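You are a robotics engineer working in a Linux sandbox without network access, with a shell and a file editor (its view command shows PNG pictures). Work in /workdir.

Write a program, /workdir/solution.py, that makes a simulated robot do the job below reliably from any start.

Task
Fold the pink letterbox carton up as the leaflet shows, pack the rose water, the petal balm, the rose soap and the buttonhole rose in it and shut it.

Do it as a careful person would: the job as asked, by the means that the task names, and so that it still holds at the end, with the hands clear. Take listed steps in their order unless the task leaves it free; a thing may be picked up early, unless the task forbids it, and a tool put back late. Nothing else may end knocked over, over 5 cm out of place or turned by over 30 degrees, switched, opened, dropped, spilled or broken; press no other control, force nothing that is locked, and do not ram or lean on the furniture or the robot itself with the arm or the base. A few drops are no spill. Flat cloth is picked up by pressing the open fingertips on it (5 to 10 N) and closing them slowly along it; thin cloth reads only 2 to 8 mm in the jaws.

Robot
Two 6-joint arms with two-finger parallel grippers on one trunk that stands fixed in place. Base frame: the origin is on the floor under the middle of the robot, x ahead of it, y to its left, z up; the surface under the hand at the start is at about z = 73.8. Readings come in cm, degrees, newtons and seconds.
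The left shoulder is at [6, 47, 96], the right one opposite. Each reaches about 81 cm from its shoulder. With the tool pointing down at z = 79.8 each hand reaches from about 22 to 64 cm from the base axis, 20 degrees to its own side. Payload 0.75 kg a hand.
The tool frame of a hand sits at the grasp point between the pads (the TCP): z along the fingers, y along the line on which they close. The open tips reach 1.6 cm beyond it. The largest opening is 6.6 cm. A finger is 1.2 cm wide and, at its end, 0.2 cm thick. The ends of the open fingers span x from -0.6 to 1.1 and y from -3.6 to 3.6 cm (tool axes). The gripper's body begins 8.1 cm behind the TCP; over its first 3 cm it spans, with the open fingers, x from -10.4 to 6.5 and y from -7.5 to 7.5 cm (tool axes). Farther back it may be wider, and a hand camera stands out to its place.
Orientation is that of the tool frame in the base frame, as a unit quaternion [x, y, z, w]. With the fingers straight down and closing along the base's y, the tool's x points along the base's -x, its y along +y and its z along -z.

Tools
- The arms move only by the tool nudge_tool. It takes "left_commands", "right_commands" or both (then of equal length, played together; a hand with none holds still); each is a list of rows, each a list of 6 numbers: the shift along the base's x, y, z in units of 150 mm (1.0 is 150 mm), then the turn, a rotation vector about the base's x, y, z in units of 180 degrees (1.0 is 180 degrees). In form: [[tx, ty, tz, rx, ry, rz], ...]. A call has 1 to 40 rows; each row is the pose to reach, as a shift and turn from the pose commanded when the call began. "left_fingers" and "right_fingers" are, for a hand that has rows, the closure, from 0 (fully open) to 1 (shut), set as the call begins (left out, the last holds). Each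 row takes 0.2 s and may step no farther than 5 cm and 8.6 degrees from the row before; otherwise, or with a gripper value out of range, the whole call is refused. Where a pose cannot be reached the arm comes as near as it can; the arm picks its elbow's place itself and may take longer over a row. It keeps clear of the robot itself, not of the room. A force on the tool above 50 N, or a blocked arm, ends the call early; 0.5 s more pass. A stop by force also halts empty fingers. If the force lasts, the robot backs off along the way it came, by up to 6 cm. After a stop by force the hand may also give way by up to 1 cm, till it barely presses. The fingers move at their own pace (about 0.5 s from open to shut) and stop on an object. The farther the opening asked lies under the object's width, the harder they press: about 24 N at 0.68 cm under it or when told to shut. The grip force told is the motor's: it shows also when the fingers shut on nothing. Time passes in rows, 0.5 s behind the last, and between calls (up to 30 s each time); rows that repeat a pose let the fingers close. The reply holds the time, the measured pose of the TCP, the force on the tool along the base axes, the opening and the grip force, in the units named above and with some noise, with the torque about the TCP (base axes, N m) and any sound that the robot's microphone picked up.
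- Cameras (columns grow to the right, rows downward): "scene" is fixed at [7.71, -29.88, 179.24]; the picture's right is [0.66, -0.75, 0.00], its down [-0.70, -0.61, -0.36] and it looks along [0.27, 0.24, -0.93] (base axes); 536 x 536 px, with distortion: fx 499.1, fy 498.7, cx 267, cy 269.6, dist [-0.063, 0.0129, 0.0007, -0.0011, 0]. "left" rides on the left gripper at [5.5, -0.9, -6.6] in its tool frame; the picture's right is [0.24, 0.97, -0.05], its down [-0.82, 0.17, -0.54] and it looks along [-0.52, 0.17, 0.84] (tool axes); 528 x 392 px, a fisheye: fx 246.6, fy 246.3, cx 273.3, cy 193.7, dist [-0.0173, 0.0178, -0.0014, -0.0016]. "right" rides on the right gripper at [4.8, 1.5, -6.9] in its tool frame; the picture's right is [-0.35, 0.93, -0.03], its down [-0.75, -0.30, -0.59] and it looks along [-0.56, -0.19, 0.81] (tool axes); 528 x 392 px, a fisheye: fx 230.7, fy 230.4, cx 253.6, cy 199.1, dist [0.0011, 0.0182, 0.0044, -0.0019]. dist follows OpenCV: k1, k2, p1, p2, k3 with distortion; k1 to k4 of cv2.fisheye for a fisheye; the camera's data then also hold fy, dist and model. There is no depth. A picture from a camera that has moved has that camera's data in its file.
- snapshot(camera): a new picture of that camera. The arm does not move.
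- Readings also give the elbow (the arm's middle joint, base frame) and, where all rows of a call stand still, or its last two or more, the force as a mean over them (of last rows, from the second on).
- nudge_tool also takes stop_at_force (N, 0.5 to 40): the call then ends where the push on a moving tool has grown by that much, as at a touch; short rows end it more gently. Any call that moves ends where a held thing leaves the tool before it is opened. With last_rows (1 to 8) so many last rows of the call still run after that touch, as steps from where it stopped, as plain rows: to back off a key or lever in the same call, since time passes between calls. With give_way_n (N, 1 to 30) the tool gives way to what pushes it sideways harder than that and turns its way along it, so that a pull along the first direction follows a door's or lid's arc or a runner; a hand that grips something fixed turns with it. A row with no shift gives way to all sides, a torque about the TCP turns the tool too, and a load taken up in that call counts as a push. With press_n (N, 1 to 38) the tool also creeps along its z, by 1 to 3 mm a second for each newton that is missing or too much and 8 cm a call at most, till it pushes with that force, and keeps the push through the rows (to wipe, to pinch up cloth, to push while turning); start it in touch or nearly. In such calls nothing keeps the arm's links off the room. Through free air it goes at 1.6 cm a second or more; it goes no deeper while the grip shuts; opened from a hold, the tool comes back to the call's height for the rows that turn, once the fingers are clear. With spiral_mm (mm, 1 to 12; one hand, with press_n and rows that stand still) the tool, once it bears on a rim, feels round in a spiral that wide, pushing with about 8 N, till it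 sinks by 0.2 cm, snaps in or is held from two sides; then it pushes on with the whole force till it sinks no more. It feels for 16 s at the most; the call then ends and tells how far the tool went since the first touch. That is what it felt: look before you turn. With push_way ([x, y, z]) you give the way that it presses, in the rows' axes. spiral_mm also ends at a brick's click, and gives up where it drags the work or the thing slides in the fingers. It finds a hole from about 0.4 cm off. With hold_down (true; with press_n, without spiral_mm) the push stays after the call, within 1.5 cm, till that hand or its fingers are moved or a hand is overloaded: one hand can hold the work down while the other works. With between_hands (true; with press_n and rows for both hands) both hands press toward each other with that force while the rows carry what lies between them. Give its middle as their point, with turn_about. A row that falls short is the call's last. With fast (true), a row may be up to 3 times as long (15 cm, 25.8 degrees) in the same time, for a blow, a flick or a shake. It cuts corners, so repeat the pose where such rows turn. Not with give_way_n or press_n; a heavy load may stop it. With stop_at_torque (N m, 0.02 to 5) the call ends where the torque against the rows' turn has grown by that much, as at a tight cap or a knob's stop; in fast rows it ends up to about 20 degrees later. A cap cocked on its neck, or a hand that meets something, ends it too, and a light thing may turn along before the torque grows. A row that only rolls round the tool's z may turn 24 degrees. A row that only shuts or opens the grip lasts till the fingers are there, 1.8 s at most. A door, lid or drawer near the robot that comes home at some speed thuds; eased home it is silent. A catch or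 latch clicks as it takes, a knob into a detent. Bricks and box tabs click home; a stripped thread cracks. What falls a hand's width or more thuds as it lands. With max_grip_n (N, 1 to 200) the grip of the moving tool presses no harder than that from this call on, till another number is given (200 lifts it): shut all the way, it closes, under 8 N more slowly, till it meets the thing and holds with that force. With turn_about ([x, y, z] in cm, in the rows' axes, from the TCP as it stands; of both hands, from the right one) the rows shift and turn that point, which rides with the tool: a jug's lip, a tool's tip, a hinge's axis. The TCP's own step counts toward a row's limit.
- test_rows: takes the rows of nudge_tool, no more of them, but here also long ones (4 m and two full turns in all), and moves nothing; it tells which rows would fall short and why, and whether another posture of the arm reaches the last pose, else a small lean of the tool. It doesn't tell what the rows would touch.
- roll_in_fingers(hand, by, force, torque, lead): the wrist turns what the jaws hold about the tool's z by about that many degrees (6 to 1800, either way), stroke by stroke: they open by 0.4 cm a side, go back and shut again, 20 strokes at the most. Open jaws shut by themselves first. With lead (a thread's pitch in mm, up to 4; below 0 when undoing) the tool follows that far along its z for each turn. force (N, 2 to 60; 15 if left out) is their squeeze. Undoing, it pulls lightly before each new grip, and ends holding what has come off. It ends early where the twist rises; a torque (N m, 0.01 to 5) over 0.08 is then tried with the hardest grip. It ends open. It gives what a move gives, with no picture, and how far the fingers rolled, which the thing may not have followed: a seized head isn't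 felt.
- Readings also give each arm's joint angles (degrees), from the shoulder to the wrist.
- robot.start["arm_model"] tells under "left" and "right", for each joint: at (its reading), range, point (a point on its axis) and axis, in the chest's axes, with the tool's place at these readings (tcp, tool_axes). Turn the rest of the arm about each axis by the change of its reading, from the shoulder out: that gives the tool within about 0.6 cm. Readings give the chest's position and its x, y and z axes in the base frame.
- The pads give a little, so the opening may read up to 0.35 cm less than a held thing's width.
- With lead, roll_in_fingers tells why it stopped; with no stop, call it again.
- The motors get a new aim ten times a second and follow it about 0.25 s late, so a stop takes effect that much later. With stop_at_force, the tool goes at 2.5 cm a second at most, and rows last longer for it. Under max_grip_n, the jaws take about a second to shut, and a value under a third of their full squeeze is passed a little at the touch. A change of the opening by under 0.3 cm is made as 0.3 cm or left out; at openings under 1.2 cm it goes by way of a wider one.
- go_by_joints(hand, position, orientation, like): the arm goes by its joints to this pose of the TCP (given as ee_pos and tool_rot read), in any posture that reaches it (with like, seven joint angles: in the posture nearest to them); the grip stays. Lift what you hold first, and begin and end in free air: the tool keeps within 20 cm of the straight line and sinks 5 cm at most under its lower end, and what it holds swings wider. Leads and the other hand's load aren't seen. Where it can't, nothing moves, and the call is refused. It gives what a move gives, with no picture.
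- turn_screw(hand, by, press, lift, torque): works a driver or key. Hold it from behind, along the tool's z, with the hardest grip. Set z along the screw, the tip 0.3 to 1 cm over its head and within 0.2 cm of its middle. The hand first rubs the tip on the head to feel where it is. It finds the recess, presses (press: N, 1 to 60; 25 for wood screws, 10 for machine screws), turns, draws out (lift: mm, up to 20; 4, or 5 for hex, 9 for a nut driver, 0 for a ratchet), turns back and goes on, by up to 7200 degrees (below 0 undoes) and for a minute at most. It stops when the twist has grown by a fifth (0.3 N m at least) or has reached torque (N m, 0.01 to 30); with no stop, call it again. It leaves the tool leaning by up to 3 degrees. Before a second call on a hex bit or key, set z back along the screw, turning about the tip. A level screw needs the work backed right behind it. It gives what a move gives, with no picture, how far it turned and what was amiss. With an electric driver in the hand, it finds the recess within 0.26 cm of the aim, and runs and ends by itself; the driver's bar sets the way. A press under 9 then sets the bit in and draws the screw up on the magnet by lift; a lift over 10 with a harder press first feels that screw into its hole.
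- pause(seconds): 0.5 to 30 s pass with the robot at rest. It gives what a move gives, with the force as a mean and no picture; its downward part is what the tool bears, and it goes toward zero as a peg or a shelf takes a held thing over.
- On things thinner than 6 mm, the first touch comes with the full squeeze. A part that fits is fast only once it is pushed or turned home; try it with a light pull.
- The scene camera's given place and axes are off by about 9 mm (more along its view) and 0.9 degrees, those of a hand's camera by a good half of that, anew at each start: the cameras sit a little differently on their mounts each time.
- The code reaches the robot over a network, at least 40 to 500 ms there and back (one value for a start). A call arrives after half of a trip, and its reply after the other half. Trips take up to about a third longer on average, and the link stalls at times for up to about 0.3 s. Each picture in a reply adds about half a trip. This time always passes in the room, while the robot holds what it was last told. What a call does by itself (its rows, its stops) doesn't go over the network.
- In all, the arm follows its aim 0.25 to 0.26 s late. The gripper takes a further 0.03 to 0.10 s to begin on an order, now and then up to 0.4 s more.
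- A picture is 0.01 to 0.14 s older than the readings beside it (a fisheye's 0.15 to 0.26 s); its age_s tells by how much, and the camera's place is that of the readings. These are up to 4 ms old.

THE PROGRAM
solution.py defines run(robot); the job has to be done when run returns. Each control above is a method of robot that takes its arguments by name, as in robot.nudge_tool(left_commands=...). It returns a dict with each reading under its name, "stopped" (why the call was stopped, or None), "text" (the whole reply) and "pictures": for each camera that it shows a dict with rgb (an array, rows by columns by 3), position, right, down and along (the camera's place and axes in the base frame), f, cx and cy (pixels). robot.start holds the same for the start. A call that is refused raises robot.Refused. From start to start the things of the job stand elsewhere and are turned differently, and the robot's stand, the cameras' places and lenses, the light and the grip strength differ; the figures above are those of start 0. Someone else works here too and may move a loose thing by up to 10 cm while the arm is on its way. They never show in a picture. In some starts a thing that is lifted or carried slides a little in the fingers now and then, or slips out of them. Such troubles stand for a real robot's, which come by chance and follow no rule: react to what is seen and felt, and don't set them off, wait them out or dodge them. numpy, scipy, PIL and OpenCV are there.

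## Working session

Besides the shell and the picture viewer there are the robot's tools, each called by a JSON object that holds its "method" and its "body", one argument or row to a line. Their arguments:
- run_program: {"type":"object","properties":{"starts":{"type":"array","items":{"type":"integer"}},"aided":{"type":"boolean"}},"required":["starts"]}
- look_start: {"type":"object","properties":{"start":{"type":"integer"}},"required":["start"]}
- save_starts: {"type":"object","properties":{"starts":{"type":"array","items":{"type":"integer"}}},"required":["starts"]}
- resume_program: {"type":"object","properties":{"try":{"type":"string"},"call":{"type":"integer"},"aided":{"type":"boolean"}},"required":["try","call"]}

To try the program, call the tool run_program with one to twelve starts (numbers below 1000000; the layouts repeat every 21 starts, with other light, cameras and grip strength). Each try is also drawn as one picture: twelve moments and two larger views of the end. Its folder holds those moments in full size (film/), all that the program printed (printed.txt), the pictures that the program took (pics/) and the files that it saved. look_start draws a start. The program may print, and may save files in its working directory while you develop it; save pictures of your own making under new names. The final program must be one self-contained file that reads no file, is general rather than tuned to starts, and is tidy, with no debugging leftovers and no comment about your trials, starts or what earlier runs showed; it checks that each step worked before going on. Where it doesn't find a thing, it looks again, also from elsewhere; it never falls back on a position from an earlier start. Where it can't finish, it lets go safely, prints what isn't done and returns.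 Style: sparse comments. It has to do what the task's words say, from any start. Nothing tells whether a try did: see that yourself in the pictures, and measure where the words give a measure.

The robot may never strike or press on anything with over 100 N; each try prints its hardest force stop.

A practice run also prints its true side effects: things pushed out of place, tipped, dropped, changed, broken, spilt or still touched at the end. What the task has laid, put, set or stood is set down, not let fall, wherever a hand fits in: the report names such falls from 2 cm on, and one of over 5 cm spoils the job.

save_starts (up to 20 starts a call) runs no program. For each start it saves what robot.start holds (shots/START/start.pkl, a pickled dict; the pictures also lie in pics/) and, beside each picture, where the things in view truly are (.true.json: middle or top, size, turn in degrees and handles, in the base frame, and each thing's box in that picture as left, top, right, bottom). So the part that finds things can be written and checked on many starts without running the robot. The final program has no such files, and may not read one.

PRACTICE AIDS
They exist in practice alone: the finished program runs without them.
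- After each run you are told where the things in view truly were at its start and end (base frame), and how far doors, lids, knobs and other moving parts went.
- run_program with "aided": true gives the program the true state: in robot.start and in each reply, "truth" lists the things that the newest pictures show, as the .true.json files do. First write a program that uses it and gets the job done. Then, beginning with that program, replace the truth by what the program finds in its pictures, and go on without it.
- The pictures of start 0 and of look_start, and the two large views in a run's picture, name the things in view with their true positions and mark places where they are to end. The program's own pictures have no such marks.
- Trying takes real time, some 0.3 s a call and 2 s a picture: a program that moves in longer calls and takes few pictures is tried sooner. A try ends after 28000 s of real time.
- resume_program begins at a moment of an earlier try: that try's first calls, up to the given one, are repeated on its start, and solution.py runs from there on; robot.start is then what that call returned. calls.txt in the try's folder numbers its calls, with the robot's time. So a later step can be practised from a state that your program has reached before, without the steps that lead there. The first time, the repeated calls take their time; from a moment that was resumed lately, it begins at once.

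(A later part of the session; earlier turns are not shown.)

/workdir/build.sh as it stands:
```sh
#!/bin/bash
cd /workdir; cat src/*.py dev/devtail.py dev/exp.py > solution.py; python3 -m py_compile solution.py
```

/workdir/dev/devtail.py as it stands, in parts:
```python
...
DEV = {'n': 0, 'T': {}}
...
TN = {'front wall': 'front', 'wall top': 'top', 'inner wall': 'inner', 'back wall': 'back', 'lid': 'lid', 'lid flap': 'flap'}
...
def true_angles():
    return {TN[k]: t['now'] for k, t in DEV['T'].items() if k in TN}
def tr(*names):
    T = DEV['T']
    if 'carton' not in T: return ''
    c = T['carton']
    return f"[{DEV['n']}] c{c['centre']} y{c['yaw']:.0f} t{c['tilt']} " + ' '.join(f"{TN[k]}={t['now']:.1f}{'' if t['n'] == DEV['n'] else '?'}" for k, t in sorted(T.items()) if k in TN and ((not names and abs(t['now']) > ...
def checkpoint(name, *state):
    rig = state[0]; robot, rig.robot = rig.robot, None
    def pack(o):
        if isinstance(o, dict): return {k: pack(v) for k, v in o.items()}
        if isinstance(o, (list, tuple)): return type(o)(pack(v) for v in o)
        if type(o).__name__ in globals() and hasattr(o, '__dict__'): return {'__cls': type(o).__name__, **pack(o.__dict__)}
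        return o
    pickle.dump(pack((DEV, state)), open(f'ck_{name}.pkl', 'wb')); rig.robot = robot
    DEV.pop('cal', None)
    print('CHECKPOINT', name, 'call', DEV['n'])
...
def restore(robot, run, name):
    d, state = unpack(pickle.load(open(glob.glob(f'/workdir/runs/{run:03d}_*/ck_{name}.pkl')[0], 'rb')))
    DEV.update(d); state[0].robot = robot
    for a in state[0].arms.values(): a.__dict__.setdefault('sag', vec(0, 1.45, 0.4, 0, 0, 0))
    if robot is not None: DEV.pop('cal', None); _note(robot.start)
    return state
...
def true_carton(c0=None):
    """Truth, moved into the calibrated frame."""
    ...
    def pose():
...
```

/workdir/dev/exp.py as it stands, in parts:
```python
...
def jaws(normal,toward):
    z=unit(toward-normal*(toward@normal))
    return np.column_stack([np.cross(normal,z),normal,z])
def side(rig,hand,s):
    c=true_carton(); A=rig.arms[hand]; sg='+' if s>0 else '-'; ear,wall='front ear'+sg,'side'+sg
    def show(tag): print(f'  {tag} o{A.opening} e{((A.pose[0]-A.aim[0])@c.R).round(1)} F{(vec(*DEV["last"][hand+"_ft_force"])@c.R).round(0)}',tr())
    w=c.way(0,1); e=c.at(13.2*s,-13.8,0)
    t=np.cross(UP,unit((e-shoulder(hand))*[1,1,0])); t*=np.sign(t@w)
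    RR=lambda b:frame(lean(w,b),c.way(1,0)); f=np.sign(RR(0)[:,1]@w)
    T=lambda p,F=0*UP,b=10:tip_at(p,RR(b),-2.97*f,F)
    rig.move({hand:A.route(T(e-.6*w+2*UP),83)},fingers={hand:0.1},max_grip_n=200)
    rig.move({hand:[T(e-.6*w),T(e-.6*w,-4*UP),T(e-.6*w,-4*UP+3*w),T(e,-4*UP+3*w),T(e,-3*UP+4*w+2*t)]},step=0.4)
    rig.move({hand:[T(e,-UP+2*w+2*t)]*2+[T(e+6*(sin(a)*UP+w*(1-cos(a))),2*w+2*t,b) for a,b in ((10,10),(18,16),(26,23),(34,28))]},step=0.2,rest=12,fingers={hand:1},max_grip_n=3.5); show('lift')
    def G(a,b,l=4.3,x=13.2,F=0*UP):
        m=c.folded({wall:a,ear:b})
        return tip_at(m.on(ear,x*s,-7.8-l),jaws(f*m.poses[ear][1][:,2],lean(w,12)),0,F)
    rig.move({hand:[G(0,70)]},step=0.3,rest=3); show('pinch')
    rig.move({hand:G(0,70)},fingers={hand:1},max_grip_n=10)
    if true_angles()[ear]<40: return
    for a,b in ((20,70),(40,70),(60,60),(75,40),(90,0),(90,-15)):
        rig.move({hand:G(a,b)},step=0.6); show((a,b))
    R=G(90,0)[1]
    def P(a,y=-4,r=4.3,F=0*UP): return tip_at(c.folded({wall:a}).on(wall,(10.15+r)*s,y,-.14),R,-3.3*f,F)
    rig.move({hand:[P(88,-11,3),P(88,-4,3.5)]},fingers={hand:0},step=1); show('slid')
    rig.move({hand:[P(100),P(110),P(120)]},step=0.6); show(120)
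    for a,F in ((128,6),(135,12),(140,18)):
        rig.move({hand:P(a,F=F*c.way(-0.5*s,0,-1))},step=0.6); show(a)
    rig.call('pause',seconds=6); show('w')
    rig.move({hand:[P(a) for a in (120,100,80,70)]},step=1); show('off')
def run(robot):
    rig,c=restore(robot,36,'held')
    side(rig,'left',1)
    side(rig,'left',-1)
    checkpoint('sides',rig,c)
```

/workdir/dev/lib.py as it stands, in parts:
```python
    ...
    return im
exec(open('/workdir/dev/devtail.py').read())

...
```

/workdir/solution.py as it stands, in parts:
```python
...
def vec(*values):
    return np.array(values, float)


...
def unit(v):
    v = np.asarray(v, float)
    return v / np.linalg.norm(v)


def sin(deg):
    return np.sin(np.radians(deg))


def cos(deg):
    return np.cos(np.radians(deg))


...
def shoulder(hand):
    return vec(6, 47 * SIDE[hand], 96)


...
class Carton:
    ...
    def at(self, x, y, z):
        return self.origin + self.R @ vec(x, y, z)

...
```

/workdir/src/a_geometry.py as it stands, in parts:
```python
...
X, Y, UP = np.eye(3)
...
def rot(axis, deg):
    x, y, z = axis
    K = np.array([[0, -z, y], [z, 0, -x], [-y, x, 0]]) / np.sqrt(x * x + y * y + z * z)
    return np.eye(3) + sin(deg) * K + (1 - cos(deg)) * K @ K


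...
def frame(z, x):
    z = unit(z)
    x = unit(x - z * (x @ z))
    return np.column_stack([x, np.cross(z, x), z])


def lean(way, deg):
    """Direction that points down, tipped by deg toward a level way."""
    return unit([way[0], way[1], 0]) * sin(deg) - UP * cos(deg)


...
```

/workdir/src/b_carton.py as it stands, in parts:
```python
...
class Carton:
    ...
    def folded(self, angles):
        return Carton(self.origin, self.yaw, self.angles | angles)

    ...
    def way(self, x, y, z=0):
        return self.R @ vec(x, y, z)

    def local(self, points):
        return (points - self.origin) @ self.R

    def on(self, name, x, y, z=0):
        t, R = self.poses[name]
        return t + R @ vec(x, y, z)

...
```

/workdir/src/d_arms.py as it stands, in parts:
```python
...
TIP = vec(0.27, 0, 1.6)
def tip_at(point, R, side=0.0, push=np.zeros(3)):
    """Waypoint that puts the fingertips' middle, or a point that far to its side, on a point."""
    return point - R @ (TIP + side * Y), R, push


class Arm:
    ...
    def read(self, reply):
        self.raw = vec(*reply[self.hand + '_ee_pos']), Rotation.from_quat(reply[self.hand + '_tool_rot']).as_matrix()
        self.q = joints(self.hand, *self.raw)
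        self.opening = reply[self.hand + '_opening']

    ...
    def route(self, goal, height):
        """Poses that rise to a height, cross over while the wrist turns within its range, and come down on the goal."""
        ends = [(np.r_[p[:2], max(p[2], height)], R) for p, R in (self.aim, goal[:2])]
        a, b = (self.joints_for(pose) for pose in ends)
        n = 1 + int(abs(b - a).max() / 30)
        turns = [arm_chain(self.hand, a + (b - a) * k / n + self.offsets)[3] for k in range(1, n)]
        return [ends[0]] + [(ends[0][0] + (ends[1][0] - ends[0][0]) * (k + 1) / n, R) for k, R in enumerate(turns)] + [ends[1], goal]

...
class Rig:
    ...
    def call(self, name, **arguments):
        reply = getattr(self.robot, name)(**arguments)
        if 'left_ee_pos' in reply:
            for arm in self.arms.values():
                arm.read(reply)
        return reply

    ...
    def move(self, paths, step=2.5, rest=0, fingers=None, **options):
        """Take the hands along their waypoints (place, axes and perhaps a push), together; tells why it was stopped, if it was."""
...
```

```bash
cd /workdir && python3 - <<'E'
s=open('dev/exp.py').read()
s=s.replace("rest=12,","rest=8,")
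s=s.replace("    rig.move({hand:[G(0,70)]},step=0.3,rest=3); show('pinch')\n    rig.move({hand:G(0,70)},fingers={hand:1},max_grip_n=10)\n",
'''    rig.move({hand:[T(e-w+3*UP,b=28),T(e-w+UP,b=28),T(e+w+1.2*UP,b=28),G(0,70)]},step=1,fingers={hand:0.1},max_grip_n=200); show('under')
    rig.move({hand:G(0,70)},fingers={hand:1},max_grip_n=10); show('pinch')
''')
open('dev/exp.py','w').write(s)
E
./build.sh
```

```text
(no output)
```

{"method": "resume_program", "body": {
  "try": "036_start14",
  "call": 48,
  "aided": true
}}

```text
start 14: the program ran to its end; ended at 183 s after 36 calls; force stops 0; side effects: giftbox is still touched; picture: runs/039_start14/film.png
truly, at the start (base frame, cm): pink letterbox carton middle [42.5, 0.4, 74.3], turned -178.0 degrees; rose water middle [43.6, 39.8, 75.5], turned 146.0 degrees; pink letterbox carton inside top [42.5, 0.3, 74.5], turned -178.0 degrees; petal balm middle [62.7, 25.8, 75.4], turned -16.0 degrees; rose soap middle [39.6, -45.1, 75.3], turned 66.0 degrees; buttonhole rose middle [39.2, -37.1, 76.2], turned 78.0 degrees; pink letterbox carton right front ear middle [29.3, 10.7, 74.3], turned to -0.0 degrees (shut 90.0, open 0.0); pink letterbox carton front wall middle [42.1, 11.2, 74.3], turned to -0.0 degrees (shut 90.0, open 0.0); pink letterbox carton wall top middle [42.0, 14.2, 74.3], turned to -0.0 degrees (shut 90.0, open 0.0); pink letterbox carton right side middle [29.7, 0.0, 74.3], turned to 0.0 degrees (shut 90.0, open 0.0); pink letterbox carton inner wall middle [41.9, 17.2, 74.3], turned to -0.0 degrees (shut 90.0, open 0.0); pink letterbox carton right back ear middle [30.1, -10.8, 74.3], turned to 0.0 degrees (shut 90.0, open 0.0); pink letterbox carton right lid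 wing middle [31.5, -21.4, 74.3], turned to 0.0 degrees (shut 90.0, open 0.0); pink letterbox carton back wall middle [42.9, -10.4, 74.3], turned to -0.0 degrees (shut 90.0, open 0.0); pink letterbox carton lid middle [43.2, -20.7, 74.3], turned to 0.0 degrees (shut 90.0, open 0.0); pink letterbox carton left front ear middle [54.9, 11.6, 74.3], turned to -0.0 degrees (shut 90.0, open 0.0)
truly, at the end (base frame, cm): pink letterbox carton middle [43.2, 0.4, 74.3], turned 179.0 degrees; rose water middle [43.6, 39.8, 75.5], turned 146.0 degrees; pink letterbox carton inside top [43.2, 0.2, 74.5], turned 179.0 degrees; petal balm middle [62.7, 25.8, 75.4], turned -16.0 degrees; rose soap middle [39.6, -45.1, 75.3], turned 66.0 degrees; buttonhole rose middle [39.2, -37.1, 76.2], turned 78.0 degrees; pink letterbox carton back wall middle [43.0, -10.4, 74.3], turned to 0.0 degrees (shut 90.0, open 0.0); pink letterbox carton left front ear middle [55.4, 10.3, 76.9], turned to 36.5 degrees (shut 90.0, open 0.0); pink letterbox carton left side middle [55.8, 0.1, 75.3], turned to 20.1 degrees (shut 90.0, open 0.0); pink letterbox carton front wall middle [43.4, 11.2, 74.3], turned to 0.1 degrees (shut 90.0, open 0.0); pink letterbox carton left back ear middle [55.6, -10.6, 75.3], turned to 1.0 degrees (shut 90.0, open 0.0); pink letterbox carton wall top middle [43.5, 14.2, 74.3], turned to -0.1 degrees (shut 90.0, open 0.0); pink letterbox carton right back ear middle [30.3, -10.1, 75.1], turned to 0.1 degrees (shut 90.0, open 0.0); pink letterbox carton lid middle [42.7, -20.7, 74.3], turned to -0.0 degrees (shut 90.0, open 0.0); pink letterbox carton right side middle [30.5, 0.6, 75.1], turned to 15.8 degrees (shut 90.0, open 0.0); pink letterbox carton inner wall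 middle [43.5, 17.1, 74.3], turned to -0.1 degrees (shut 90.0, open 0.0)
truly, parts that move: pink letterbox carton right front ear turns from 90 (shut) to 0 (open) degrees: -0 at the start, -5.1 to 147 on the way, 74.8 at the end; pink letterbox carton front wall turns from 90 (shut) to 0 (open) degrees: -0 at the start, -0 to 0.1 on the way, 0.1 at the end; pink letterbox carton wall top turns from 90 (shut) to 0 (open) degrees: -0 at the start, -0.1 to -0 on the way, -0.1 at the end; pink letterbox carton right side turns from 90 (shut) to 0 (open) degrees: 0 at the start, 0 to 82.8 on the way, 15.8 at the end; pink letterbox carton inner wall turns from 90 (shut) to 0 (open) degrees: -0 at the start, -0.1 to -0 on the way, -0.1 at the end; pink letterbox carton right back ear turns from 90 (shut) to 0 (open) degrees: 0 at the start, 0 to 0.1 on the way, 0.1 at the end; pink letterbox carton right lid wing turns from 90 (shut) to 0 (open) degrees: 0 at the start, 0 to 0 on the way, 0 at the end; pink letterbox carton back wall turns from 90 (shut) to 0 (open) degrees: -0 at the start, -0 to 1 on the way, 0 at the end
off o6.5 e[-1.1 -0.3  0.4] F[-12.   8.  -2.] [66] c[42.1, 0.7, 74.3] y-174 t0 front ear+=109.0
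  lift o2.21 e[-0.2 -0.   0.5] F[-3. -2.  2.] [69] c[42.2, 0.6, 74.3] y-175 t0 front ear-=54.6 front ear+=109.0? side+=15.7
  under o5.95 e[ 0.  -0.1 -0.3] F[11. -8.  2.] [70] c[42.2, 0.6, 74.3] y-175 t0 front ear-=39.1 front ear+=109.0? side+=15.7
  pinch o0.24 e[ 0.   0.  -0.2] F[ 5. -4.  3.] [71] c[42.2, 0.6, 74.3] y-175 t0 front ear-=69.2 front ear+=109.0? side+=15.7
  (20, 70) o0.26 e[-0.3 -0.3 -0.5] F[-15.  10.  -7.] [72] c[42.1, 0.7, 74.3] y-174 t0 front ear-=68.3 side-=11.4 front ear+=109.0? side+=15.7
  (40, 70) o0.31 e[-0.5 -0.4 -0.3] F[-15.   9.  -5.] [73] c[42.0, 0.7, 74.3] y-174 t0 front ear-=69.4 side-=24.8 front ear+=109.0? side+=15.7
  (60, 60) o0.48 e[-0.6 -0.2  0.2] F[-13.   7.  -3.] [74] c[42.0, 0.7, 74.3] y-174 t0 front ear-=64.2 side-=38.3 front ear+=109.0? side+=15.7
  (75, 40) o1.15 e[-0.6 -0.2  0.4] F[-11.   5.   1.] [75] c[42.0, 0.7, 74.3] y-174 t0 front ear-=51.5 side-=41.7 front ear+=109.0? side+=15.7
  (90, 0) o1.49 e[-0.3 -0.5 -0.1] F[ 11. -12.   4.] [76] c[42.6, 0.5, 74.3] y-177 t0 front ear-=29.0 side-=56.7 front ear+=109.0? side+=15.7
  !! 77 {'stopped in row 3 (left hand)': 'the held thing left the tool; the commanded pose is now the measured one'}
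  STOP 77 stopped in row 3 (left hand): the held thing left the tool; the commanded pose is now the measured one
  (90, -15) o0.02 e[0. 0. 0.] F[-1.  1. -0.] [77] c[42.8, 0.4, 74.3] y-178 t0 front ear-=38.4 side-=26.8 front ear+=109.0? side+=15.7
  slid o6.58 e[-0.3  0.3  1.3] F[ 10. -11.   1.] [78] c[43.2, 0.4, 74.3] y179 t0 front ear-=36.5 side-=20.1 front ear+=109.0? side+=15.8
  120 o6.58 e[-0.4  0.3  1.1] F[-10.  12.  -3.] [79] c[43.2, 0.4, 74.3] y179 t0 front ear-=36.5 side-=20.1 front ear+=109.0? side+=15.8
  128 o6.58 e[0.3 0.2 0.3] F[-10.  11.  -2.] [80] c[43.2, 0.4, 74.3] y179 t0 front ear-=36.5 side-=20.1 front ear+=109.0? side+=15.8
  135 o6.58 e[ 1.2  0.2 -0.3] F[-8.  8. -3.] [81] c[43.2, 0.4, 74.3] y179 t0 front ear-=36.5 side-=20.1 front ear+=74.8 side+=15.8?
  140 o6.58 e[ 1.9  0.2 -0.7] F[-5.  5. -1.] [82] c[43.2, 0.4, 74.3] y179 t0 front ear-=36.5 side-=20.1 front ear+=74.8 side+=15.8
  w o6.58 e[ 1.9  0.2 -0.7] F[-2.  3. -2.] [83] c[43.2, 0.4, 74.3] y179 t0 front ear-=36.5 side-=20.1 front ear+=74.8 side+=15.8
  off o6.58 e[-0.4  0.3  1.3] F[ 11. -12.   1.] [84] c[43.2, 0.4, 74.3] y179 t0 front ear-=36.5 side-=20.1 front ear+=74.8? side+=15.8
CHECKPOINT sides call 84
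```

```bash
cd /workdir && head -20 runs/039_start14/printed.txt | cut -c1-150
```

```text
  lift o0.05 e[0.2 0.2 0.9] F[ 1.  0. -2.] [51] c[42.6, 0.5, 74.3] y-177 t0 front ear+=27.8
  under o5.93 e[-0.1  0.2  0.3] F[ 0. -0. -6.] [52] c[42.6, 0.5, 74.3] y-177 t0 front ear+=43.1
  pinch o0.24 e[-0.1  0.2  0.5] F[-2.  0. -0.] [53] c[42.6, 0.5, 74.3] y-177 t0 front ear+=72.0
  (20, 70) o0.24 e[0.3 0.1 0.3] F[ 7. -5. -6.] [54] c[42.6, 0.5, 74.4] y-177 t0 front ear+=70.8 side+=11.7
  (40, 70) o0.29 e[0.3 0.1 0.1] F[10. -8.  5.] [55] c[42.7, 0.5, 74.3] y-178 t0 front ear+=72.9 side+=27.5
  (60, 60) o0.41 e[0.3 0.2 0.2] F[ 9. -7.  6.] [56] c[42.7, 0.5, 74.3] y-178 t0 front ear+=66.4 side+=43.0
  (75, 40) o0.67 e[0.  0.1 0.1] F[-2.  3.  1.] [57] c[42.7, 0.5, 74.3] y-178 t0 front ear+=50.4 side+=55.1
  (90, 0) o1.3 e[-0.3 -0.5 -0.2] F[-6.  0. -7.] [58] c[42.6, 0.5, 74.5] y-177 t1 front ear+=19.1 side+=68.1
  (90, -15) o0.5 e[ 0.  -0.2 -0.2] F[-3.  1. -9.] [59] c[42.6, 0.5, 74.4] y-177 t1 front ear+=-5.1 side+=82.8
  slid o6.6 e[-0.  -0.1  0. ] F[ 4. -9.  2.] [60] c[42.6, 0.5, 74.3] y-177 t0 front ear+=147.0 side+=34.9
  120 o6.6 e[-0.  0.  0.] F[ 6. -8.  2.] [61] c[42.6, 0.5, 74.3] y-177 t0 front ear+=134.3 side+=35.3
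  128 o6.6 e[-0.4 -0.3 -0.5] F[ 5. -7.  2.] [62] c[42.6, 0.5, 74.3] y-177 t0 front ear+=127.7 side+=35.5
  135 o6.58 e[-0.7 -1.  -0.8] F[ 5. -6.  4.] [63] c[42.6, 0.5, 74.3] y-177 t0 front ear+=117.9 side+=35.3
  140 o6.6 e[-0.8 -1.6 -2.1] F[ 8. -8.  2.] [64] c[42.6, 0.5, 74.3] y-177 t0 front ear+=98.6 side+=33.2
  w o6.6 e[-0.8 -1.6 -2.1] F[ 7. -8.  2.] [65] c[42.6, 0.5, 74.3] y-177 t0 front ear+=98.4 side+=33.2
  off o6.5 e[-1.1 -0.3  0.4] F[-12.   8.  -2.] [66] c[42.1, 0.7, 74.3] y-174 t0 front ear+=109.0
  lift o2.21 e[-0.2 -0.   0.5] F[-3. -2.  2.] [69] c[42.2, 0.6, 74.3] y-175 t0 front ear-=54.6 front ear+=109.0? side+=15.7
  under o5.95 e[ 0.  -0.1 -0.3] F[11. -8.  2.] [70] c[42.2, 0.6, 74.3] y-175 t0 front ear-=39.1 front ear+=109.0? side+=15.7
  pinch o0.24 e[ 0.   0.  -0.2] F[ 5. -4.  3.] [71] c[42.2, 0.6, 74.3] y-175 t0 front ear-=69.2 front ear+=109.0? side+=15.7
  (20, 70) o0.26 e[-0.3 -0.3 -0.5] F[-15.  10.  -7.] [72] c[42.1, 0.7, 74.3] y-174 t0 front ear-=68.3 side-=11.4 front ear+=109.0? side+=15.7
```

```bash
cd /workdir && python3 - <<'E'
s=open('dev/exp.py').read()
a=s.index("    def G("); b=s.index("def run(")
s=s[:a]+'''    def G(a,b,l=4.6,x=13.2,F=0*UP):
        m=c.folded({wall:a,ear:b})
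        return tip_at(m.on(ear,x*s,-7.8-l),jaws(f*m.poses[ear][1][:,2],rot(w,-s*a*0.3)@lean(w,8)),0,F)
    rig.move({hand:[T(e-w+3*UP,b=28),T(e-w+UP,b=28),T(e+w+1.2*UP,b=28),G(0,82,4)]},step=1,fingers={hand:0.1},max_grip_n=200); show('under')
    rig.move({hand:G(0,82,4)},fingers={hand:1}); show('pinch')
    checkpoint('pinch',rig,c)
    if true_angles()[ear]<40: return
    for a in (30,60,90):
        rig.move({hand:[G(k,82,4,F=-3*s*c.way(1,0)) for k in (a-20,a-10,a)]},step=0.6); show(a)
    rig.move({hand:G(88,82,4,F=-3*s*c.way(1,0))},rest=10)
    rig.move({hand:[G(k,82,4) for k in (75,60,50)]},step=0.6); show(50)
    R=frame(lean(w,8),c.way(1,0))
    def E(b,up=0): return tip_at(c.folded({wall:40,ear:b}).on(ear,12*s,-12.8,.14)+up*UP,R,0)
    rig.move({hand:[G(50,82,4)]*2+[E(80,4)]},fingers={hand:0.5}); show('open')
    rig.move({hand:[E(b) for b in (80,60,40,20,0,-10,-15)]},fingers={hand:1},step=0.8,rest=5); show('flat')
    rig.move({hand:E(20,5)}); show('off')
    R=jaws(f*c.way(-s,0),lean(w,12))
    def P(a,y=-5,r=4.5,F=0*UP,out=0,up=0): return tip_at(c.folded({wall:a}).on(wall,(10.15+r)*s,y,-.14)+c.way(s*out,0,up),R,-3.3*f,F)
    rig.move({hand:A.route(P(25,out=1.5),83)+[P(a) for a in (25,50,70,90,100)]},fingers={hand:0},step=1); show(100)
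    rig.move({hand:[P(110,F=c.way(-4*s,0,-2))]},step=0.6); show(110)
    for a,F in ((120,6),(128,6),(135,12),(140,18)):
        rig.move({hand:P(a,F=c.way(-(3+.3*F)*s,0,-F))},step=0.6); show(a)
    rig.call('pause',seconds=6); show('w')
    rig.move({hand:[P(a) for a in (120,100,80,60)]},step=1); show('off')
'''+s[b:]
s=s.replace("    side(rig,'left',-1)\n","")
open('dev/exp.py','w').write(s)
E
./build.sh
```

```text
(no output)
```

{"method": "resume_program", "body": {
  "try": "036_start14",
  "call": 48,
  "aided": true
}}

```text
start 14: the program ran to its end; ended at 145 s after 21 calls; force stops 0; side effects: giftbox is still touched; picture: runs/040_start14/film.png
truly, at the start (base frame, cm): pink letterbox carton middle [42.5, 0.4, 74.3], turned -178.0 degrees; rose water middle [43.6, 39.8, 75.5], turned 146.0 degrees; pink letterbox carton inside top [42.5, 0.3, 74.5], turned -178.0 degrees; petal balm middle [62.7, 25.8, 75.4], turned -16.0 degrees; rose soap middle [39.6, -45.1, 75.3], turned 66.0 degrees; buttonhole rose middle [39.2, -37.1, 76.2], turned 78.0 degrees; pink letterbox carton right front ear middle [29.3, 10.7, 74.3], turned to -0.0 degrees (shut 90.0, open 0.0); pink letterbox carton front wall middle [42.1, 11.2, 74.3], turned to -0.0 degrees (shut 90.0, open 0.0); pink letterbox carton wall top middle [42.0, 14.2, 74.3], turned to -0.0 degrees (shut 90.0, open 0.0); pink letterbox carton right side middle [29.7, 0.0, 74.3], turned to 0.0 degrees (shut 90.0, open 0.0); pink letterbox carton inner wall middle [41.9, 17.2, 74.3], turned to -0.0 degrees (shut 90.0, open 0.0); pink letterbox carton right back ear middle [30.1, -10.8, 74.3], turned to 0.0 degrees (shut 90.0, open 0.0); pink letterbox carton right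 lid wing middle [31.5, -21.4, 74.3], turned to 0.0 degrees (shut 90.0, open 0.0); pink letterbox carton back wall middle [42.9, -10.4, 74.3], turned to -0.0 degrees (shut 90.0, open 0.0); pink letterbox carton lid middle [43.2, -20.7, 74.3], turned to 0.0 degrees (shut 90.0, open 0.0); pink letterbox carton left front ear middle [54.9, 11.6, 74.3], turned to -0.0 degrees (shut 90.0, open 0.0)
truly, at the end (base frame, cm): pink letterbox carton middle [43.0, 0.5, 74.3], turned -179.0 degrees; rose water middle [43.6, 39.8, 75.5], turned 146.0 degrees; pink letterbox carton inside top [43.0, 0.3, 74.5], turned -179.0 degrees; petal balm middle [62.7, 25.8, 75.4], turned -16.0 degrees; rose soap middle [39.6, -45.1, 75.3], turned 66.0 degrees; buttonhole rose middle [39.2, -37.1, 76.2], turned 78.0 degrees; pink letterbox carton back wall middle [43.2, -10.4, 74.3], turned to 0.0 degrees (shut 90.0, open 0.0); pink letterbox carton right front ear middle [32.3, 11.1, 77.0], turned to -4.7 degrees (shut 90.0, open 0.0); pink letterbox carton right side middle [32.7, 0.3, 77.0], turned to 85.4 degrees (shut 90.0, open 0.0); pink letterbox carton right back ear middle [32.2, -10.4, 76.9], turned to -11.5 degrees (shut 90.0, open 0.0); pink letterbox carton front wall middle [42.9, 11.3, 74.3], turned to -0.0 degrees (shut 90.0, open 0.0); pink letterbox carton left back ear middle [56.0, -10.1, 74.4], turned to 0.7 degrees (shut 90.0, open 0.0); pink letterbox carton wall top middle [42.9, 14.3, 74.3], turned to 0.5 degrees (shut 90.0, open 0.0); pink letterbox carton lid middle [43.3, -20.7, 74.3], turned to -0.0 degrees (shut 90.0, open 0.0); pink letterbox carton left side middle [55.9, 0.6, 74.3], turned to 0.0 degrees (shut 90.0, open 0.0); pink letterbox carton inner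 wall middle [42.8, 17.2, 74.4], turned to 0.1 degrees (shut 90.0, open 0.0)
truly, parts that move: pink letterbox carton right front ear turns from 90 (shut) to 0 (open) degrees: -0 at the start, -28 to 83.5 on the way, -4.7 at the end; pink letterbox carton front wall turns from 90 (shut) to 0 (open) degrees: -0 at the start, -3.1 to -0 on the way, -0 at the end; pink letterbox carton wall top turns from 90 (shut) to 0 (open) degrees: -0 at the start, -0 to 2.3 on the way, 0.5 at the end; pink letterbox carton right side turns from 90 (shut) to 0 (open) degrees: 0 at the start, 0 to 145.9 on the way, 85.4 at the end; pink letterbox carton inner wall turns from 90 (shut) to 0 (open) degrees: -0 at the start, -0 to 0.1 on the way, 0.1 at the end; pink letterbox carton right back ear turns from 90 (shut) to 0 (open) degrees: 0 at the start, -26.8 to 0 on the way, -11.5 at the end; pink letterbox carton right lid wing turns from 90 (shut) to 0 (open) degrees: 0 at the start, 0 to 0 on the way, 0 at the end; pink letterbox carton back wall turns from 90 (shut) to 0 (open) degrees: -0 at the start, -0 to 0.8 on the way, 0 at the end
  lift o0.0 e[0.2 0.2 0.8] F[ 1.  1. -3.] [51] c[42.6, 0.5, 74.3] y-177 t0 front ear+=39.0
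  under o5.9 e[-0.  0. -0.] F[ 5. -7.  2.] [52] c[42.6, 0.5, 74.3] y-177 t0 front ear+=51.4
  pinch o0.19 e[-0.1  0.1  0.1] F[ 3. -5.  2.] [53] c[42.6, 0.5, 74.3] y-177 t0 front ear+=81.0
CHECKPOINT pinch call 53
  30 o0.19 e[ 0.7 -0.  -0.4] F[14. -8. -0.] [54] c[42.9, 0.5, 74.3] y-179 t0 front ear+=83.0 side+=13.3
  60 o0.22 e[0.3 0.  0.2] F[ 14. -12.   5.] [55] c[43.1, 0.4, 74.3] y-179 t0 front ear+=83.5 side+=40.3
  90 o0.22 e[-0.1 -0.   0.5] F[ 13. -11.   8.] [56] c[43.1, 0.4, 74.3] y-179 t0 front ear+=82.6 side+=69.8
  50 o0.19 e[-0.6 -0.2 -0.2] F[-11.  10.  -8.] [58] c[43.0, 0.4, 74.3] y-179 t0 front ear+=80.8 side+=42.9
  open o3.31 e[-0.   0.1  0.2] F[-7.  9. -2.] [59] c[43.0, 0.4, 74.3] y-179 t0 front ear+=46.4 side+=36.2
  flat o0.0 e[-0.3  0.1  0.2] F[-4.  1.  7.] [60] c[43.0, 0.4, 74.3] y-179 t0 side+=11.4
  off o0.0 e[-0.1  0.2  0.2] F[ 1.  0. -6.] [61] c[43.0, 0.4, 74.3] y-179 t0 front ear+=13.0 side+=25.2
  100 o6.6 e[0.5 0.3 0.1] F[ 9. -8.  2.] [62] c[43.0, 0.5, 74.3] y-179 t0 front ear+=13.5 side+=88.2
  110 o6.6 e[0.2 0.3 0.1] F[12. -7.  3.] [63] c[43.0, 0.4, 74.4] y-179 t0 front ear+=13.5 side+=100.5
  120 o6.6 e[ 0.5  0.1 -0.2] F[12. -6.  8.] [64] c[43.0, 0.5, 74.4] y-179 t1 front=-3.1 front ear+=13.3 side+=108.6 top=2.3
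  128 o6.6 e[ 0.  -0.1 -0.5] F[10. -6.  4.] [65] c[43.0, 0.4, 74.3] y-179 t0 side+=124.5
  135 o6.6 e[-0.1 -0.4 -0.7] F[10. -5.  7.] [66] c[43.0, 0.4, 74.3] y-179 t0 back ear+=-2.6 front ear+=-2.2 side+=136.1
  140 o6.6 e[-0.1 -0.4 -0.7] F[11. -2. 13.] [67] c[43.0, 0.4, 74.3] y-179 t0 back ear+=-15.6 front ear+=-18.8 side+=142.8
  w o6.6 e[-0.2 -0.4 -0.9] F[ 9. -2. 10.] [68] c[43.0, 0.5, 74.3] y-179 t0 back ear+=-26.8 front ear+=-28.0 side+=145.9
  off o6.6 e[-0.2 -0.   0.1] F[-7.  8. -4.] [69] c[43.0, 0.5, 74.3] y-179 t0 back ear+=-11.5 front ear+=-4.7 side+=85.4
CHECKPOINT sides call 69
```

```bash
cd /workdir
cat > dev/steps.py <<'E'
NONE=np.zeros(3)
def show(rig,hand,tag):
    A=rig.arms[hand]; c=true_carton()
    print(f'  {tag} o{A.opening} e{((A.pose[0]-A.aim[0])@c.R).round(1)} F{(vec(*DEV["last"][hand+"_ft_force"])@c.R).round(0)}',tr())
def hold(rig,hand,p,R,f=20):
    rig.move({hand:rig.arms[hand].route(tip_at(p+2.5*UP,R),p[2]+9)},fingers={hand:1})
    rig.move({hand:[tip_at(p+0.3*UP,R),tip_at(p+0.2*UP,R,0,-f*UP)]},step=0.7)
def jaws(normal,toward):
    z=unit(toward-normal*(toward@normal))
    return np.column_stack([np.cross(normal,z),normal,z])
def pry(rig,hand,e,w,xdir,r):
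    A=rig.arms[hand]
    t=np.cross(UP,unit((e-shoulder(hand))*[1,1,0])); t*=np.sign(t@w)
    RR=lambda b:frame(lean(w,b),xdir); f=np.sign(RR(0)[:,1]@w)
    T=lambda p,F=0*UP,b=10:tip_at(p,RR(b),-2.97*f,F)
    rig.move({hand:A.route(T(e-.6*w+2*UP),e[2]+9)},fingers={hand:0.1},max_grip_n=200)
    rig.move({hand:[T(e-.6*w),T(e-.6*w,-4*UP),T(e-.6*w,-4*UP+3*w),T(e,-4*UP+3*w),T(e,-3*UP+4*w+2*t)]},step=0.4)
    rig.move({hand:[T(e,-UP+2*w+2*t)]*2+[T(e+r*(sin(a)*UP+w*(1-cos(a))),2*w+2*t,b) for a,b in ((10,10),(18,16),(26,23),(32,28))]},step=0.2,rest=8,fingers={hand:1},max_grip_n=3.5 if r>5.9 else 5); show(rig,hand,'lift')
    return T,f
def side(rig,hand,s):
    c=true_carton(); A=rig.arms[hand]; sg='+' if s>0 else '-'; ear,wall='front ear'+sg,'side'+sg
    S=lambda tag:show(rig,hand,tag)
    w=c.way(0,1); e=c.at(13.2*s,-13.8,0)
    T,f=pry(rig,hand,e,w,c.way(1,0),6)
    def G(a,b,l=3,x=14.2,F=0*UP):
        m=c.folded({wall:a,ear:b})
        return tip_at(m.on(ear,x*s,-7.8-l),jaws(f*m.poses[ear][1][:,2],rot(w,-s*a*0.4)@lean(w,20)),0,F)
    rig.move({hand:[T(e-w+3*UP,b=28),T(e-w+UP,b=28),T(e+w+1.2*UP,b=28),G(0,70)]},step=1,fingers={hand:0.1},max_grip_n=200)
    rig.move({hand:[G(0,70)]*3+[G(k,70) for k in range(10,81,10)]},fingers={hand:1},step=0.6,rest=5); S('raised')
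    rig.move({hand:[G(k,70) for k in (60,45)]},step=1)
    c=true_carton()
    R=jaws(f*c.way(-s,0),lean(w,12))
    def P(a,y=-5,r=4.5,F=0*UP,out=0,up=0): return tip_at(c.folded({wall:a}).on(wall,(10.15+r)*s,y,-.14)+c.way(s*out,0,up),R,-3.3*f,F)
    rig.move({hand:[A.aim]*2+A.route(P(15,out=1.5),84)},fingers={hand:0},step=1.5); S('ready')
    rig.move({hand:[P(a,F=c.way(-2*s,0)) for a in (15,35,50,70,90,100)]},step=1); S(100)
    rig.move({hand:[P(110,F=c.way(-4*s,0,-2))]},step=0.6); S(110)
    for a,F in ((120,6),(130,8),(142,16)):
        rig.move({hand:P(a,F=c.way(-(3+.2*F)*s,0,-F))},step=0.6); S(a)
    rig.call('pause',seconds=5)
    rig.move({hand:[P(a) for a in (120,100,80,60)]},step=1); S('off')
def ear_in(rig,hand,which,s,R):
    c=true_carton(); A=rig.arms[hand]; sg='+' if s>0 else '-'; ear,wall=which+' ear'+sg,'side'+sg
    k=-1 if which=='front' else 1
    def E(b): return tip_at(c.folded({wall:88,ear:b}).on(ear,13.3*s,k*(7.8+4),-0.7),R)
    rig.move({hand:A.route(E(-35),84)},fingers={hand:1})
    rig.move({hand:[E(b) for b in range(-20,161,20)]},step=1,rest=20); show(rig,hand,ear)
    rig.move({hand:[E(b) for b in (130,100,70,55)]},step=2); show(rig,hand,'off')
E
cat > dev/exp.py <<'E'
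def run(robot):
    rig,c=restore(robot,40,'sides')
    side(rig,'left',-1)
    R=frame(lean(c.way(0,1),12),c.way(1,0))
    ear_in(rig,'left','front',-1,R)
    ear_in(rig,'left','front',1,R)
    checkpoint('ears',rig,c)
E
cat > build.sh <<'E'
#!/bin/bash
cd /workdir; cat src/*.py dev/devtail.py dev/steps.py dev/exp.py > solution.py; python3 -m py_compile solution.py
E
python3 - <<'E'
s=open('/workdir/dev/devtail.py').read()
a=s.index("def tr("); b=s.index("def checkpoint")
s=s[:a]+'''def tr(*names):
    T = DEV['T']
    if 'carton' not in T: return ''
    c = T['carton']; old = DEV.setdefault('shown', {}); out = []
    for k, t in sorted(T.items()):
        if k in TN and (abs(t['now'] - old.get(k, 0)) > 1.5 or TN[k] in names or names == ('all',)):
            old[k] = t['now']; out.append(f"{TN[k].replace('front ear', 'fe').replace('back ear', 'be')}={t['now']:.0f}")
    return f"[{DEV['n']}] c{c['centre'][0]},{c['centre'][1]} y{c['yaw']:.0f} " + (f"tilt{c['tilt']} " if c['tilt'] else '') + ' '.join(out)
'''+s[b:]
open('/workdir/dev/devtail.py','w').write(s)
E
./build.sh
```

```text
(no output)
```

{"method": "resume_program", "body": {
  "try": "040_start14",
  "call": 69,
  "aided": true
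}}

```text
start 14: the program ran to its end; ended at 219 s after 20 calls; force stops 0; side effects: giftbox is still touched; picture: runs/041_start14/film.png
truly, at the start (base frame, cm): pink letterbox carton middle [42.5, 0.4, 74.3], turned -178.0 degrees; rose water middle [43.6, 39.8, 75.5], turned 146.0 degrees; pink letterbox carton inside top [42.5, 0.3, 74.5], turned -178.0 degrees; petal balm middle [62.7, 25.8, 75.4], turned -16.0 degrees; rose soap middle [39.6, -45.1, 75.3], turned 66.0 degrees; buttonhole rose middle [39.2, -37.1, 76.2], turned 78.0 degrees; pink letterbox carton right front ear middle [29.3, 10.7, 74.3], turned to -0.0 degrees (shut 90.0, open 0.0); pink letterbox carton front wall middle [42.1, 11.2, 74.3], turned to -0.0 degrees (shut 90.0, open 0.0); pink letterbox carton wall top middle [42.0, 14.2, 74.3], turned to -0.0 degrees (shut 90.0, open 0.0); pink letterbox carton right side middle [29.7, 0.0, 74.3], turned to 0.0 degrees (shut 90.0, open 0.0); pink letterbox carton inner wall middle [41.9, 17.2, 74.3], turned to -0.0 degrees (shut 90.0, open 0.0); pink letterbox carton right back ear middle [30.1, -10.8, 74.3], turned to 0.0 degrees (shut 90.0, open 0.0); pink letterbox carton right lid wing middle [31.5, -21.4, 74.3], turned to 0.0 degrees (shut 90.0, open 0.0); pink letterbox carton back wall middle [42.9, -10.4, 74.3], turned to -0.0 degrees (shut 90.0, open 0.0); pink letterbox carton lid middle [43.2, -20.7, 74.3], turned to 0.0 degrees (shut 90.0, open 0.0); pink letterbox carton left front ear middle [54.9, 11.6, 74.3], turned to -0.0 degrees (shut 90.0, open 0.0)
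truly, at the end (base frame, cm): pink letterbox carton middle [43.6, 0.0, 74.3], turned 179.0 degrees; rose water middle [43.6, 39.8, 75.5], turned 146.0 degrees; pink letterbox carton inside top [43.6, -0.2, 74.5], turned 179.0 degrees; petal balm middle [62.7, 25.8, 75.4], turned -16.0 degrees; rose soap middle [39.6, -45.1, 75.3], turned 66.0 degrees; buttonhole rose middle [39.2, -37.1, 76.2], turned 78.0 degrees; pink letterbox carton right front ear middle [35.4, 7.8, 77.8], turned to 91.2 degrees (shut 90.0, open 0.0); pink letterbox carton back wall middle [43.4, -10.8, 74.3], turned to 0.0 degrees (shut 90.0, open 0.0); pink letterbox carton front wall middle [43.7, 10.8, 74.4], turned to 0.3 degrees (shut 90.0, open 0.0); pink letterbox carton wall top middle [43.7, 13.8, 74.4], turned to 1.2 degrees (shut 90.0, open 0.0); pink letterbox carton inner wall middle [43.8, 16.7, 74.5], turned to 0.1 degrees (shut 90.0, open 0.0); pink letterbox carton right side middle [32.6, 0.1, 76.9], turned to 70.9 degrees (shut 90.0, open 0.0); pink letterbox carton right back ear middle [31.9, -10.6, 76.7], turned to -11.4 degrees (shut 90.0, open 0.0); pink letterbox carton left back ear middle [56.1, -10.9, 75.1], turned to 0.7 degrees (shut 90.0, open 0.0); pink letterbox carton left side middle [56.3, -0.2, 75.0], turned to 15.2 degrees (shut 90.0, open 0.0); pink letterbox carton lid middle [43.3, -21.1, 74.3], turned to -0.0 degrees (shut 90.0, open 0.0)
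truly, parts that move: pink letterbox carton right front ear turns from 90 (shut) to 0 (open) degrees: -0 at the start, -28 to 158.8 on the way, 91.2 at the end; pink letterbox carton front wall turns from 90 (shut) to 0 (open) degrees: -0 at the start, -3.1 to 0.3 on the way, 0.3 at the end; pink letterbox carton wall top turns from 90 (shut) to 0 (open) degrees: -0 at the start, -0 to 2.3 on the way, 1.2 at the end; pink letterbox carton right side turns from 90 (shut) to 0 (open) degrees: 0 at the start, 0 to 145.9 on the way, 70.9 at the end; pink letterbox carton inner wall turns from 90 (shut) to 0 (open) degrees: -0 at the start, -0 to 0.1 on the way, 0.1 at the end; pink letterbox carton right back ear turns from 90 (shut) to 0 (open) degrees: 0 at the start, -26.8 to 0 on the way, -11.4 at the end; pink letterbox carton right lid wing turns from 90 (shut) to 0 (open) degrees: 0 at the start, 0 to 0 on the way, 0 at the end; pink letterbox carton back wall turns from 90 (shut) to 0 (open) degrees: -0 at the start, -0 to 0.8 on the way, 0 at the end
  lift o2.16 e[-0.1  0.   0.6] F[-2. -4.  1.] [72] c43.2,0.4 y180 fe-=53 be+=-12 fe+=-5 side+=85
  raised o0.41 e[-0.9 -0.9  0.1] F[-10.   3.  -7.] [74] c42.1,0.9 y-176 fe-=74 side-=45
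  ready o6.6 e[ 1.6 -1.1  0.1] F[ 14. -11.   3.] [76] c42.6,0.6 y-179 fe-=40 side-=12
  100 o6.6 e[ 0.5  0.2 -0.4] F[-13.  11.  -3.] [77] c42.6,0.6 y-179 side-=15
  110 o6.6 e[ 0.9  0.3 -0.8] F[-12.  10.  -3.] [78] c42.6,0.6 y-179 
  120 o6.6 e[ 1.1 -0.  -1.5] F[-12.  11.  -3.] [79] c42.6,0.6 y-179 
  130 o6.6 e[ 1.3 -0.1 -1.8] F[-10.   9.  -4.] [80] c42.6,0.6 y-179 
  142 o6.6 e[ 1.8 -0.3 -2.4] F[-8.  8. -2.] [81] c42.6,0.6 y-179 
  off o6.6 e[ 0.  -0.1 -0.3] F[ 14. -10.   1.] [83] c42.6,0.6 y-179 
  front ear- o0.0 e[ 0.1 -0.  -0.2] F[11. -9.  1.] [85] c42.6,0.6 y-179 fe-=30
  off o0.0 e[ 0.1 -0.1 -0.4] F[-6.  4. -4.] [86] c42.6,0.6 y-179 
  front ear+ o0.0 e[-0.2  0.1 -0. ] F[ 1. -3.  1.] [88] c43.6,0.0 y179 fe+=159 side+=71
  off o0.0 e[-0.1  0.2  0.1] F[-7.  7. -4.] [89] c43.6,0.0 y179 fe+=91
CHECKPOINT ears call 89
```

```bash
cd /workdir && ls runs/041_start14/film; python3 -c "
import cv2,glob
f=sorted(glob.glob('runs/041_start14/film/*'));print(cv2.imread(f[-1]).shape, cv2.imread('runs/041_start14/film.png').shape)"; cat > /tmp/d.py <<'E'
import sys; sys.path.insert(0,'/workdir/dev'); from lib import *
rig,c=restore(None,30,'cal')
for run in (40,41):
  for n,name,last,arms,T in log(run):
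    DEV['T'].update(T); DEV['n']=n
    if n%3==0:
        sent,aim,pose=arms['right']; cc=true_carton()
        print(run,n,cc.local(pose[0]+pose[1]@TIP),vec(*last['right_ft_force'])@cc.R)
E
python3 /tmp/d.py
```

```text
00_78s.png
01_83s.png
02_101s.png
03_107s.png
04_113s.png
05_131s.png
06_142s.png
07_162s.png
08_175s.png
09_187s.png
10_217s.png
11_219s.png
(400, 640, 3) (1000, 1280, 3)
40 51 [-0.05  6.02  0.37] [-0.09  1.91 34.9 ]
40 54 [-0.05  6.03  0.38] [-0.79  0.23 30.5 ]
40 57 [-0.04  6.05  0.38] [-1.26  2.23 30.7 ]
40 60 [-0.01  6.03  0.39] [ 0.05  1.6  31.7 ]
40 63 [-0.03  6.03  0.39] [-1.47  0.85 31.9 ]
40 66 [-0.03  6.03  0.4 ] [-0.4  -0.09 26.5 ]
40 69 [-0.03  6.03  0.39] [-0.17  1.2  31.2 ]
41 72 [-0.06  5.99  0.37] [-0.09  2.   32.9 ]
41 75 [-0.02  6.04  0.38] [ 1.61  0.15 30.7 ]
41 78 [-0.02  6.04  0.38] [-1.4   0.15 31.1 ]
41 81 [-0.03  6.04  0.38] [-1.38  0.65 31.3 ]
41 84 [-0.03  6.05  0.38] [ 0.31  0.19 31.6 ]
41 87 [-0.03  6.05  0.38] [-1.09  0.34 30.2 ]
```

View /workdir/runs/041_start14/film.png

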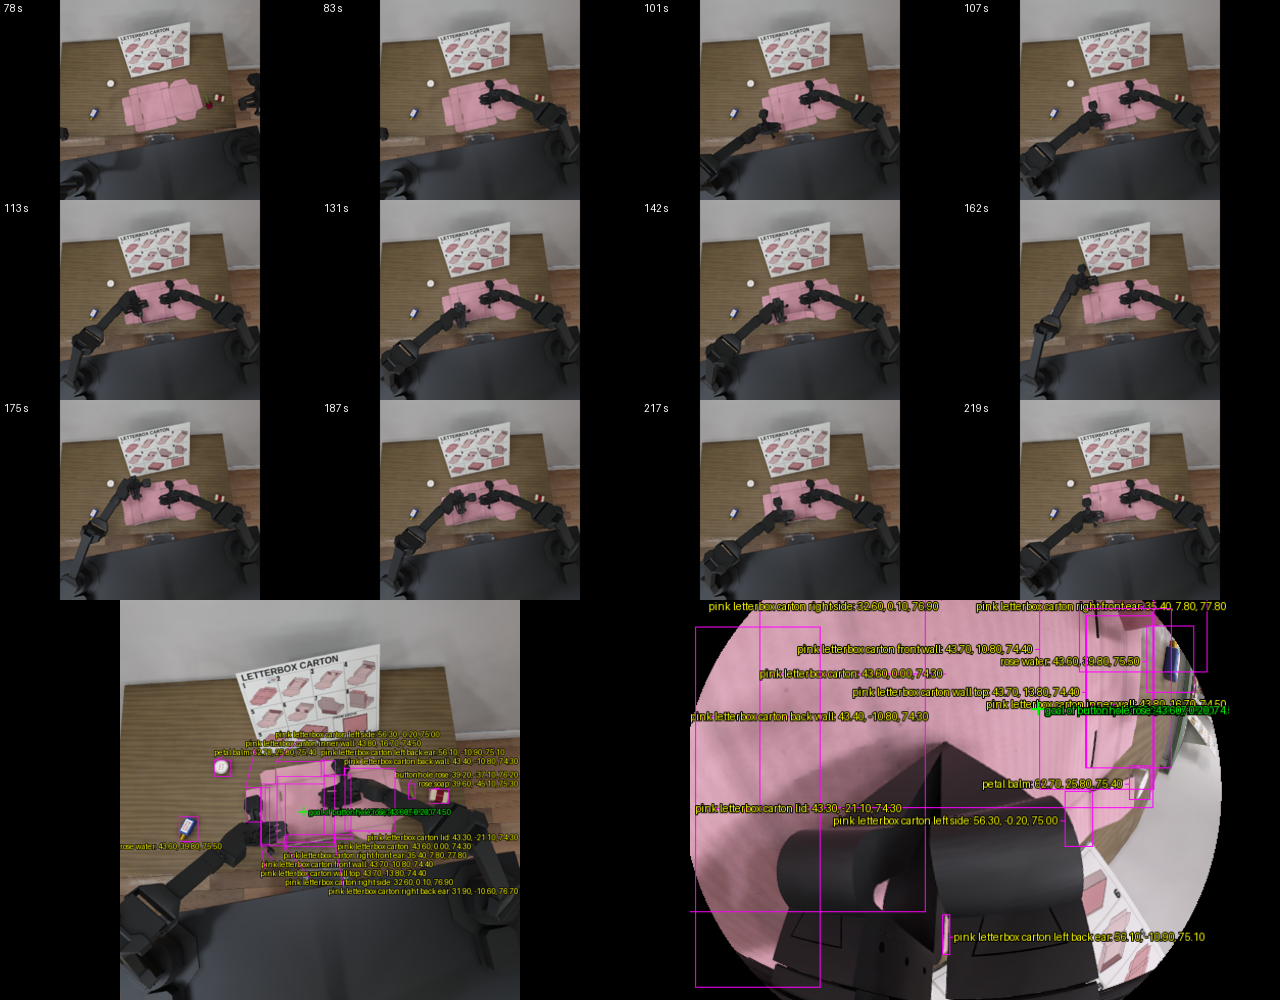

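```bash
cd /workdir && python3 - <<'E'
s=open('dev/steps.py').read()
a=s.index("def hold("); b=s.index("def jaws")
s=s[:a]+'''def hold(rig,hand,p,R,f=20):
    rig.move({hand:rig.arms[hand].route(tip_at(p+2.5*UP,R),p[2]+9)},fingers={hand:0})
    rig.move({hand:[tip_at(p+0.55*UP,R),tip_at(p+0.45*UP,R,0,-f*UP)]},step=0.7)
OTHER={'left':'right','right':'left'}
def work(rig,hand,path,**kw):
    H=rig.arms[OTHER[hand]]
    return rig.move({hand:path,H.hand:[(*H.aim,H.force[2]*UP-(p[2] if len(p)>2 else NONE)*[1,1,0]) for p in path]},**kw)
'''+s[b:]
s=s.replace("rig.move({hand:[T(e-.6*w),T(e-.6*w,-4*UP),T(e-.6*w,-4*UP+3*w),T(e,-4*UP+3*w),T(e,-3*UP+4*w+2*t)]},step=0.4)","work(rig,hand,[T(e-.6*w),T(e-.6*w,-4*UP),T(e-.6*w,-4*UP+3*w),T(e,-4*UP+3*w),T(e,-3*UP+4*w+2*t)],step=0.4)")
a=s.index("    def G(a,b,l=3"); b=s.index("def ear_in")
s=s[:a]+'''    def G(a,b=72,l=3.6,x=13.8,F=0):
        m=c.folded({wall:a,ear:b}); p=m.on(ear,x*s,-7.8-l)
        return tip_at(p,jaws(f*m.poses[ear][1][:,2],rot(w,-s*a*0.7)@lean(w,18)),0,F*unit(np.cross(-s*w,p-c.at(10.15*s,0,0))))
    work(rig,hand,[T(e-w+3*UP,b=28),T(e-w+UP,b=28),T(e+w+1.2*UP,b=28),G(0)],step=1,fingers={hand:0.1},max_grip_n=200)
    work(rig,hand,[G(0)]*5+[G(k,F=5) for k in (3,10,20,30)],fingers={hand:1},step=0.6,max_grip_n=14); S('30')
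    work(rig,hand,[G(k,F=4) for k in (40,50,60,65)],step=0.6,rest=8); S('raised')
    work(rig,hand,[G(45)],step=1)
    p,R=A.aim
    work(rig,hand,[A.aim]*2+[(p-4*R[:,2],R)],fingers={hand:0.75},max_grip_n=200); S('off')
    c=true_carton()
    R=jaws(f*c.way(-s,0),lean(w,12))
    def P(a,y=-5,r=4.5,F=0*UP,out=0,up=0): return tip_at(c.folded({wall:a}).on(wall,(10.15+r)*s,y,-.14)+c.way(s*out,0,up),R,-3.3*f,F)
    rig.move({hand:A.route(P(12,out=1.7),84)},fingers={hand:0},step=1.5); S('ready')
    work(rig,hand,[P(a,F=c.way(-3*s,0)) for a in (15,35,50,70,90,100)],step=1); S(100)
    work(rig,hand,[P(110,F=c.way(-5*s,0,-2))],step=0.6); S(110)
    for a,F in ((120,6),(130,8),(142,16)):
        work(rig,hand,[P(a,F=c.way(-6*s,0,-F))],step=0.6); S(a)
    rig.call('pause',seconds=5)
    work(rig,hand,[P(a) for a in (120,100,80,60)],step=1); S('off')
'''+s[b:]
s=s.replace("k*(7.8+4),","k*(7.8+4.5),").replace("range(-20,161,20)","range(-20,141,20)")
open('dev/steps.py','w').write(s)
E
cat > dev/exp.py <<'E'
def run(robot):
    rig,c=restore(robot,30,'cal')
    hold(rig,'right',c.at(0,6,0),frame(lean(c.way(0,-1),35),c.way(0,1)),30)
    side(rig,'left',-1)
    side(rig,'left',1)
    checkpoint('sides',rig,c)
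    R=frame(lean(c.way(0,1),12),c.way(1,0))
    ear_in(rig,'left','front',-1,R)
    ear_in(rig,'left','front',1,R)
    checkpoint('ears',rig,c)
E
./build.sh
```

```text
(no output)
```

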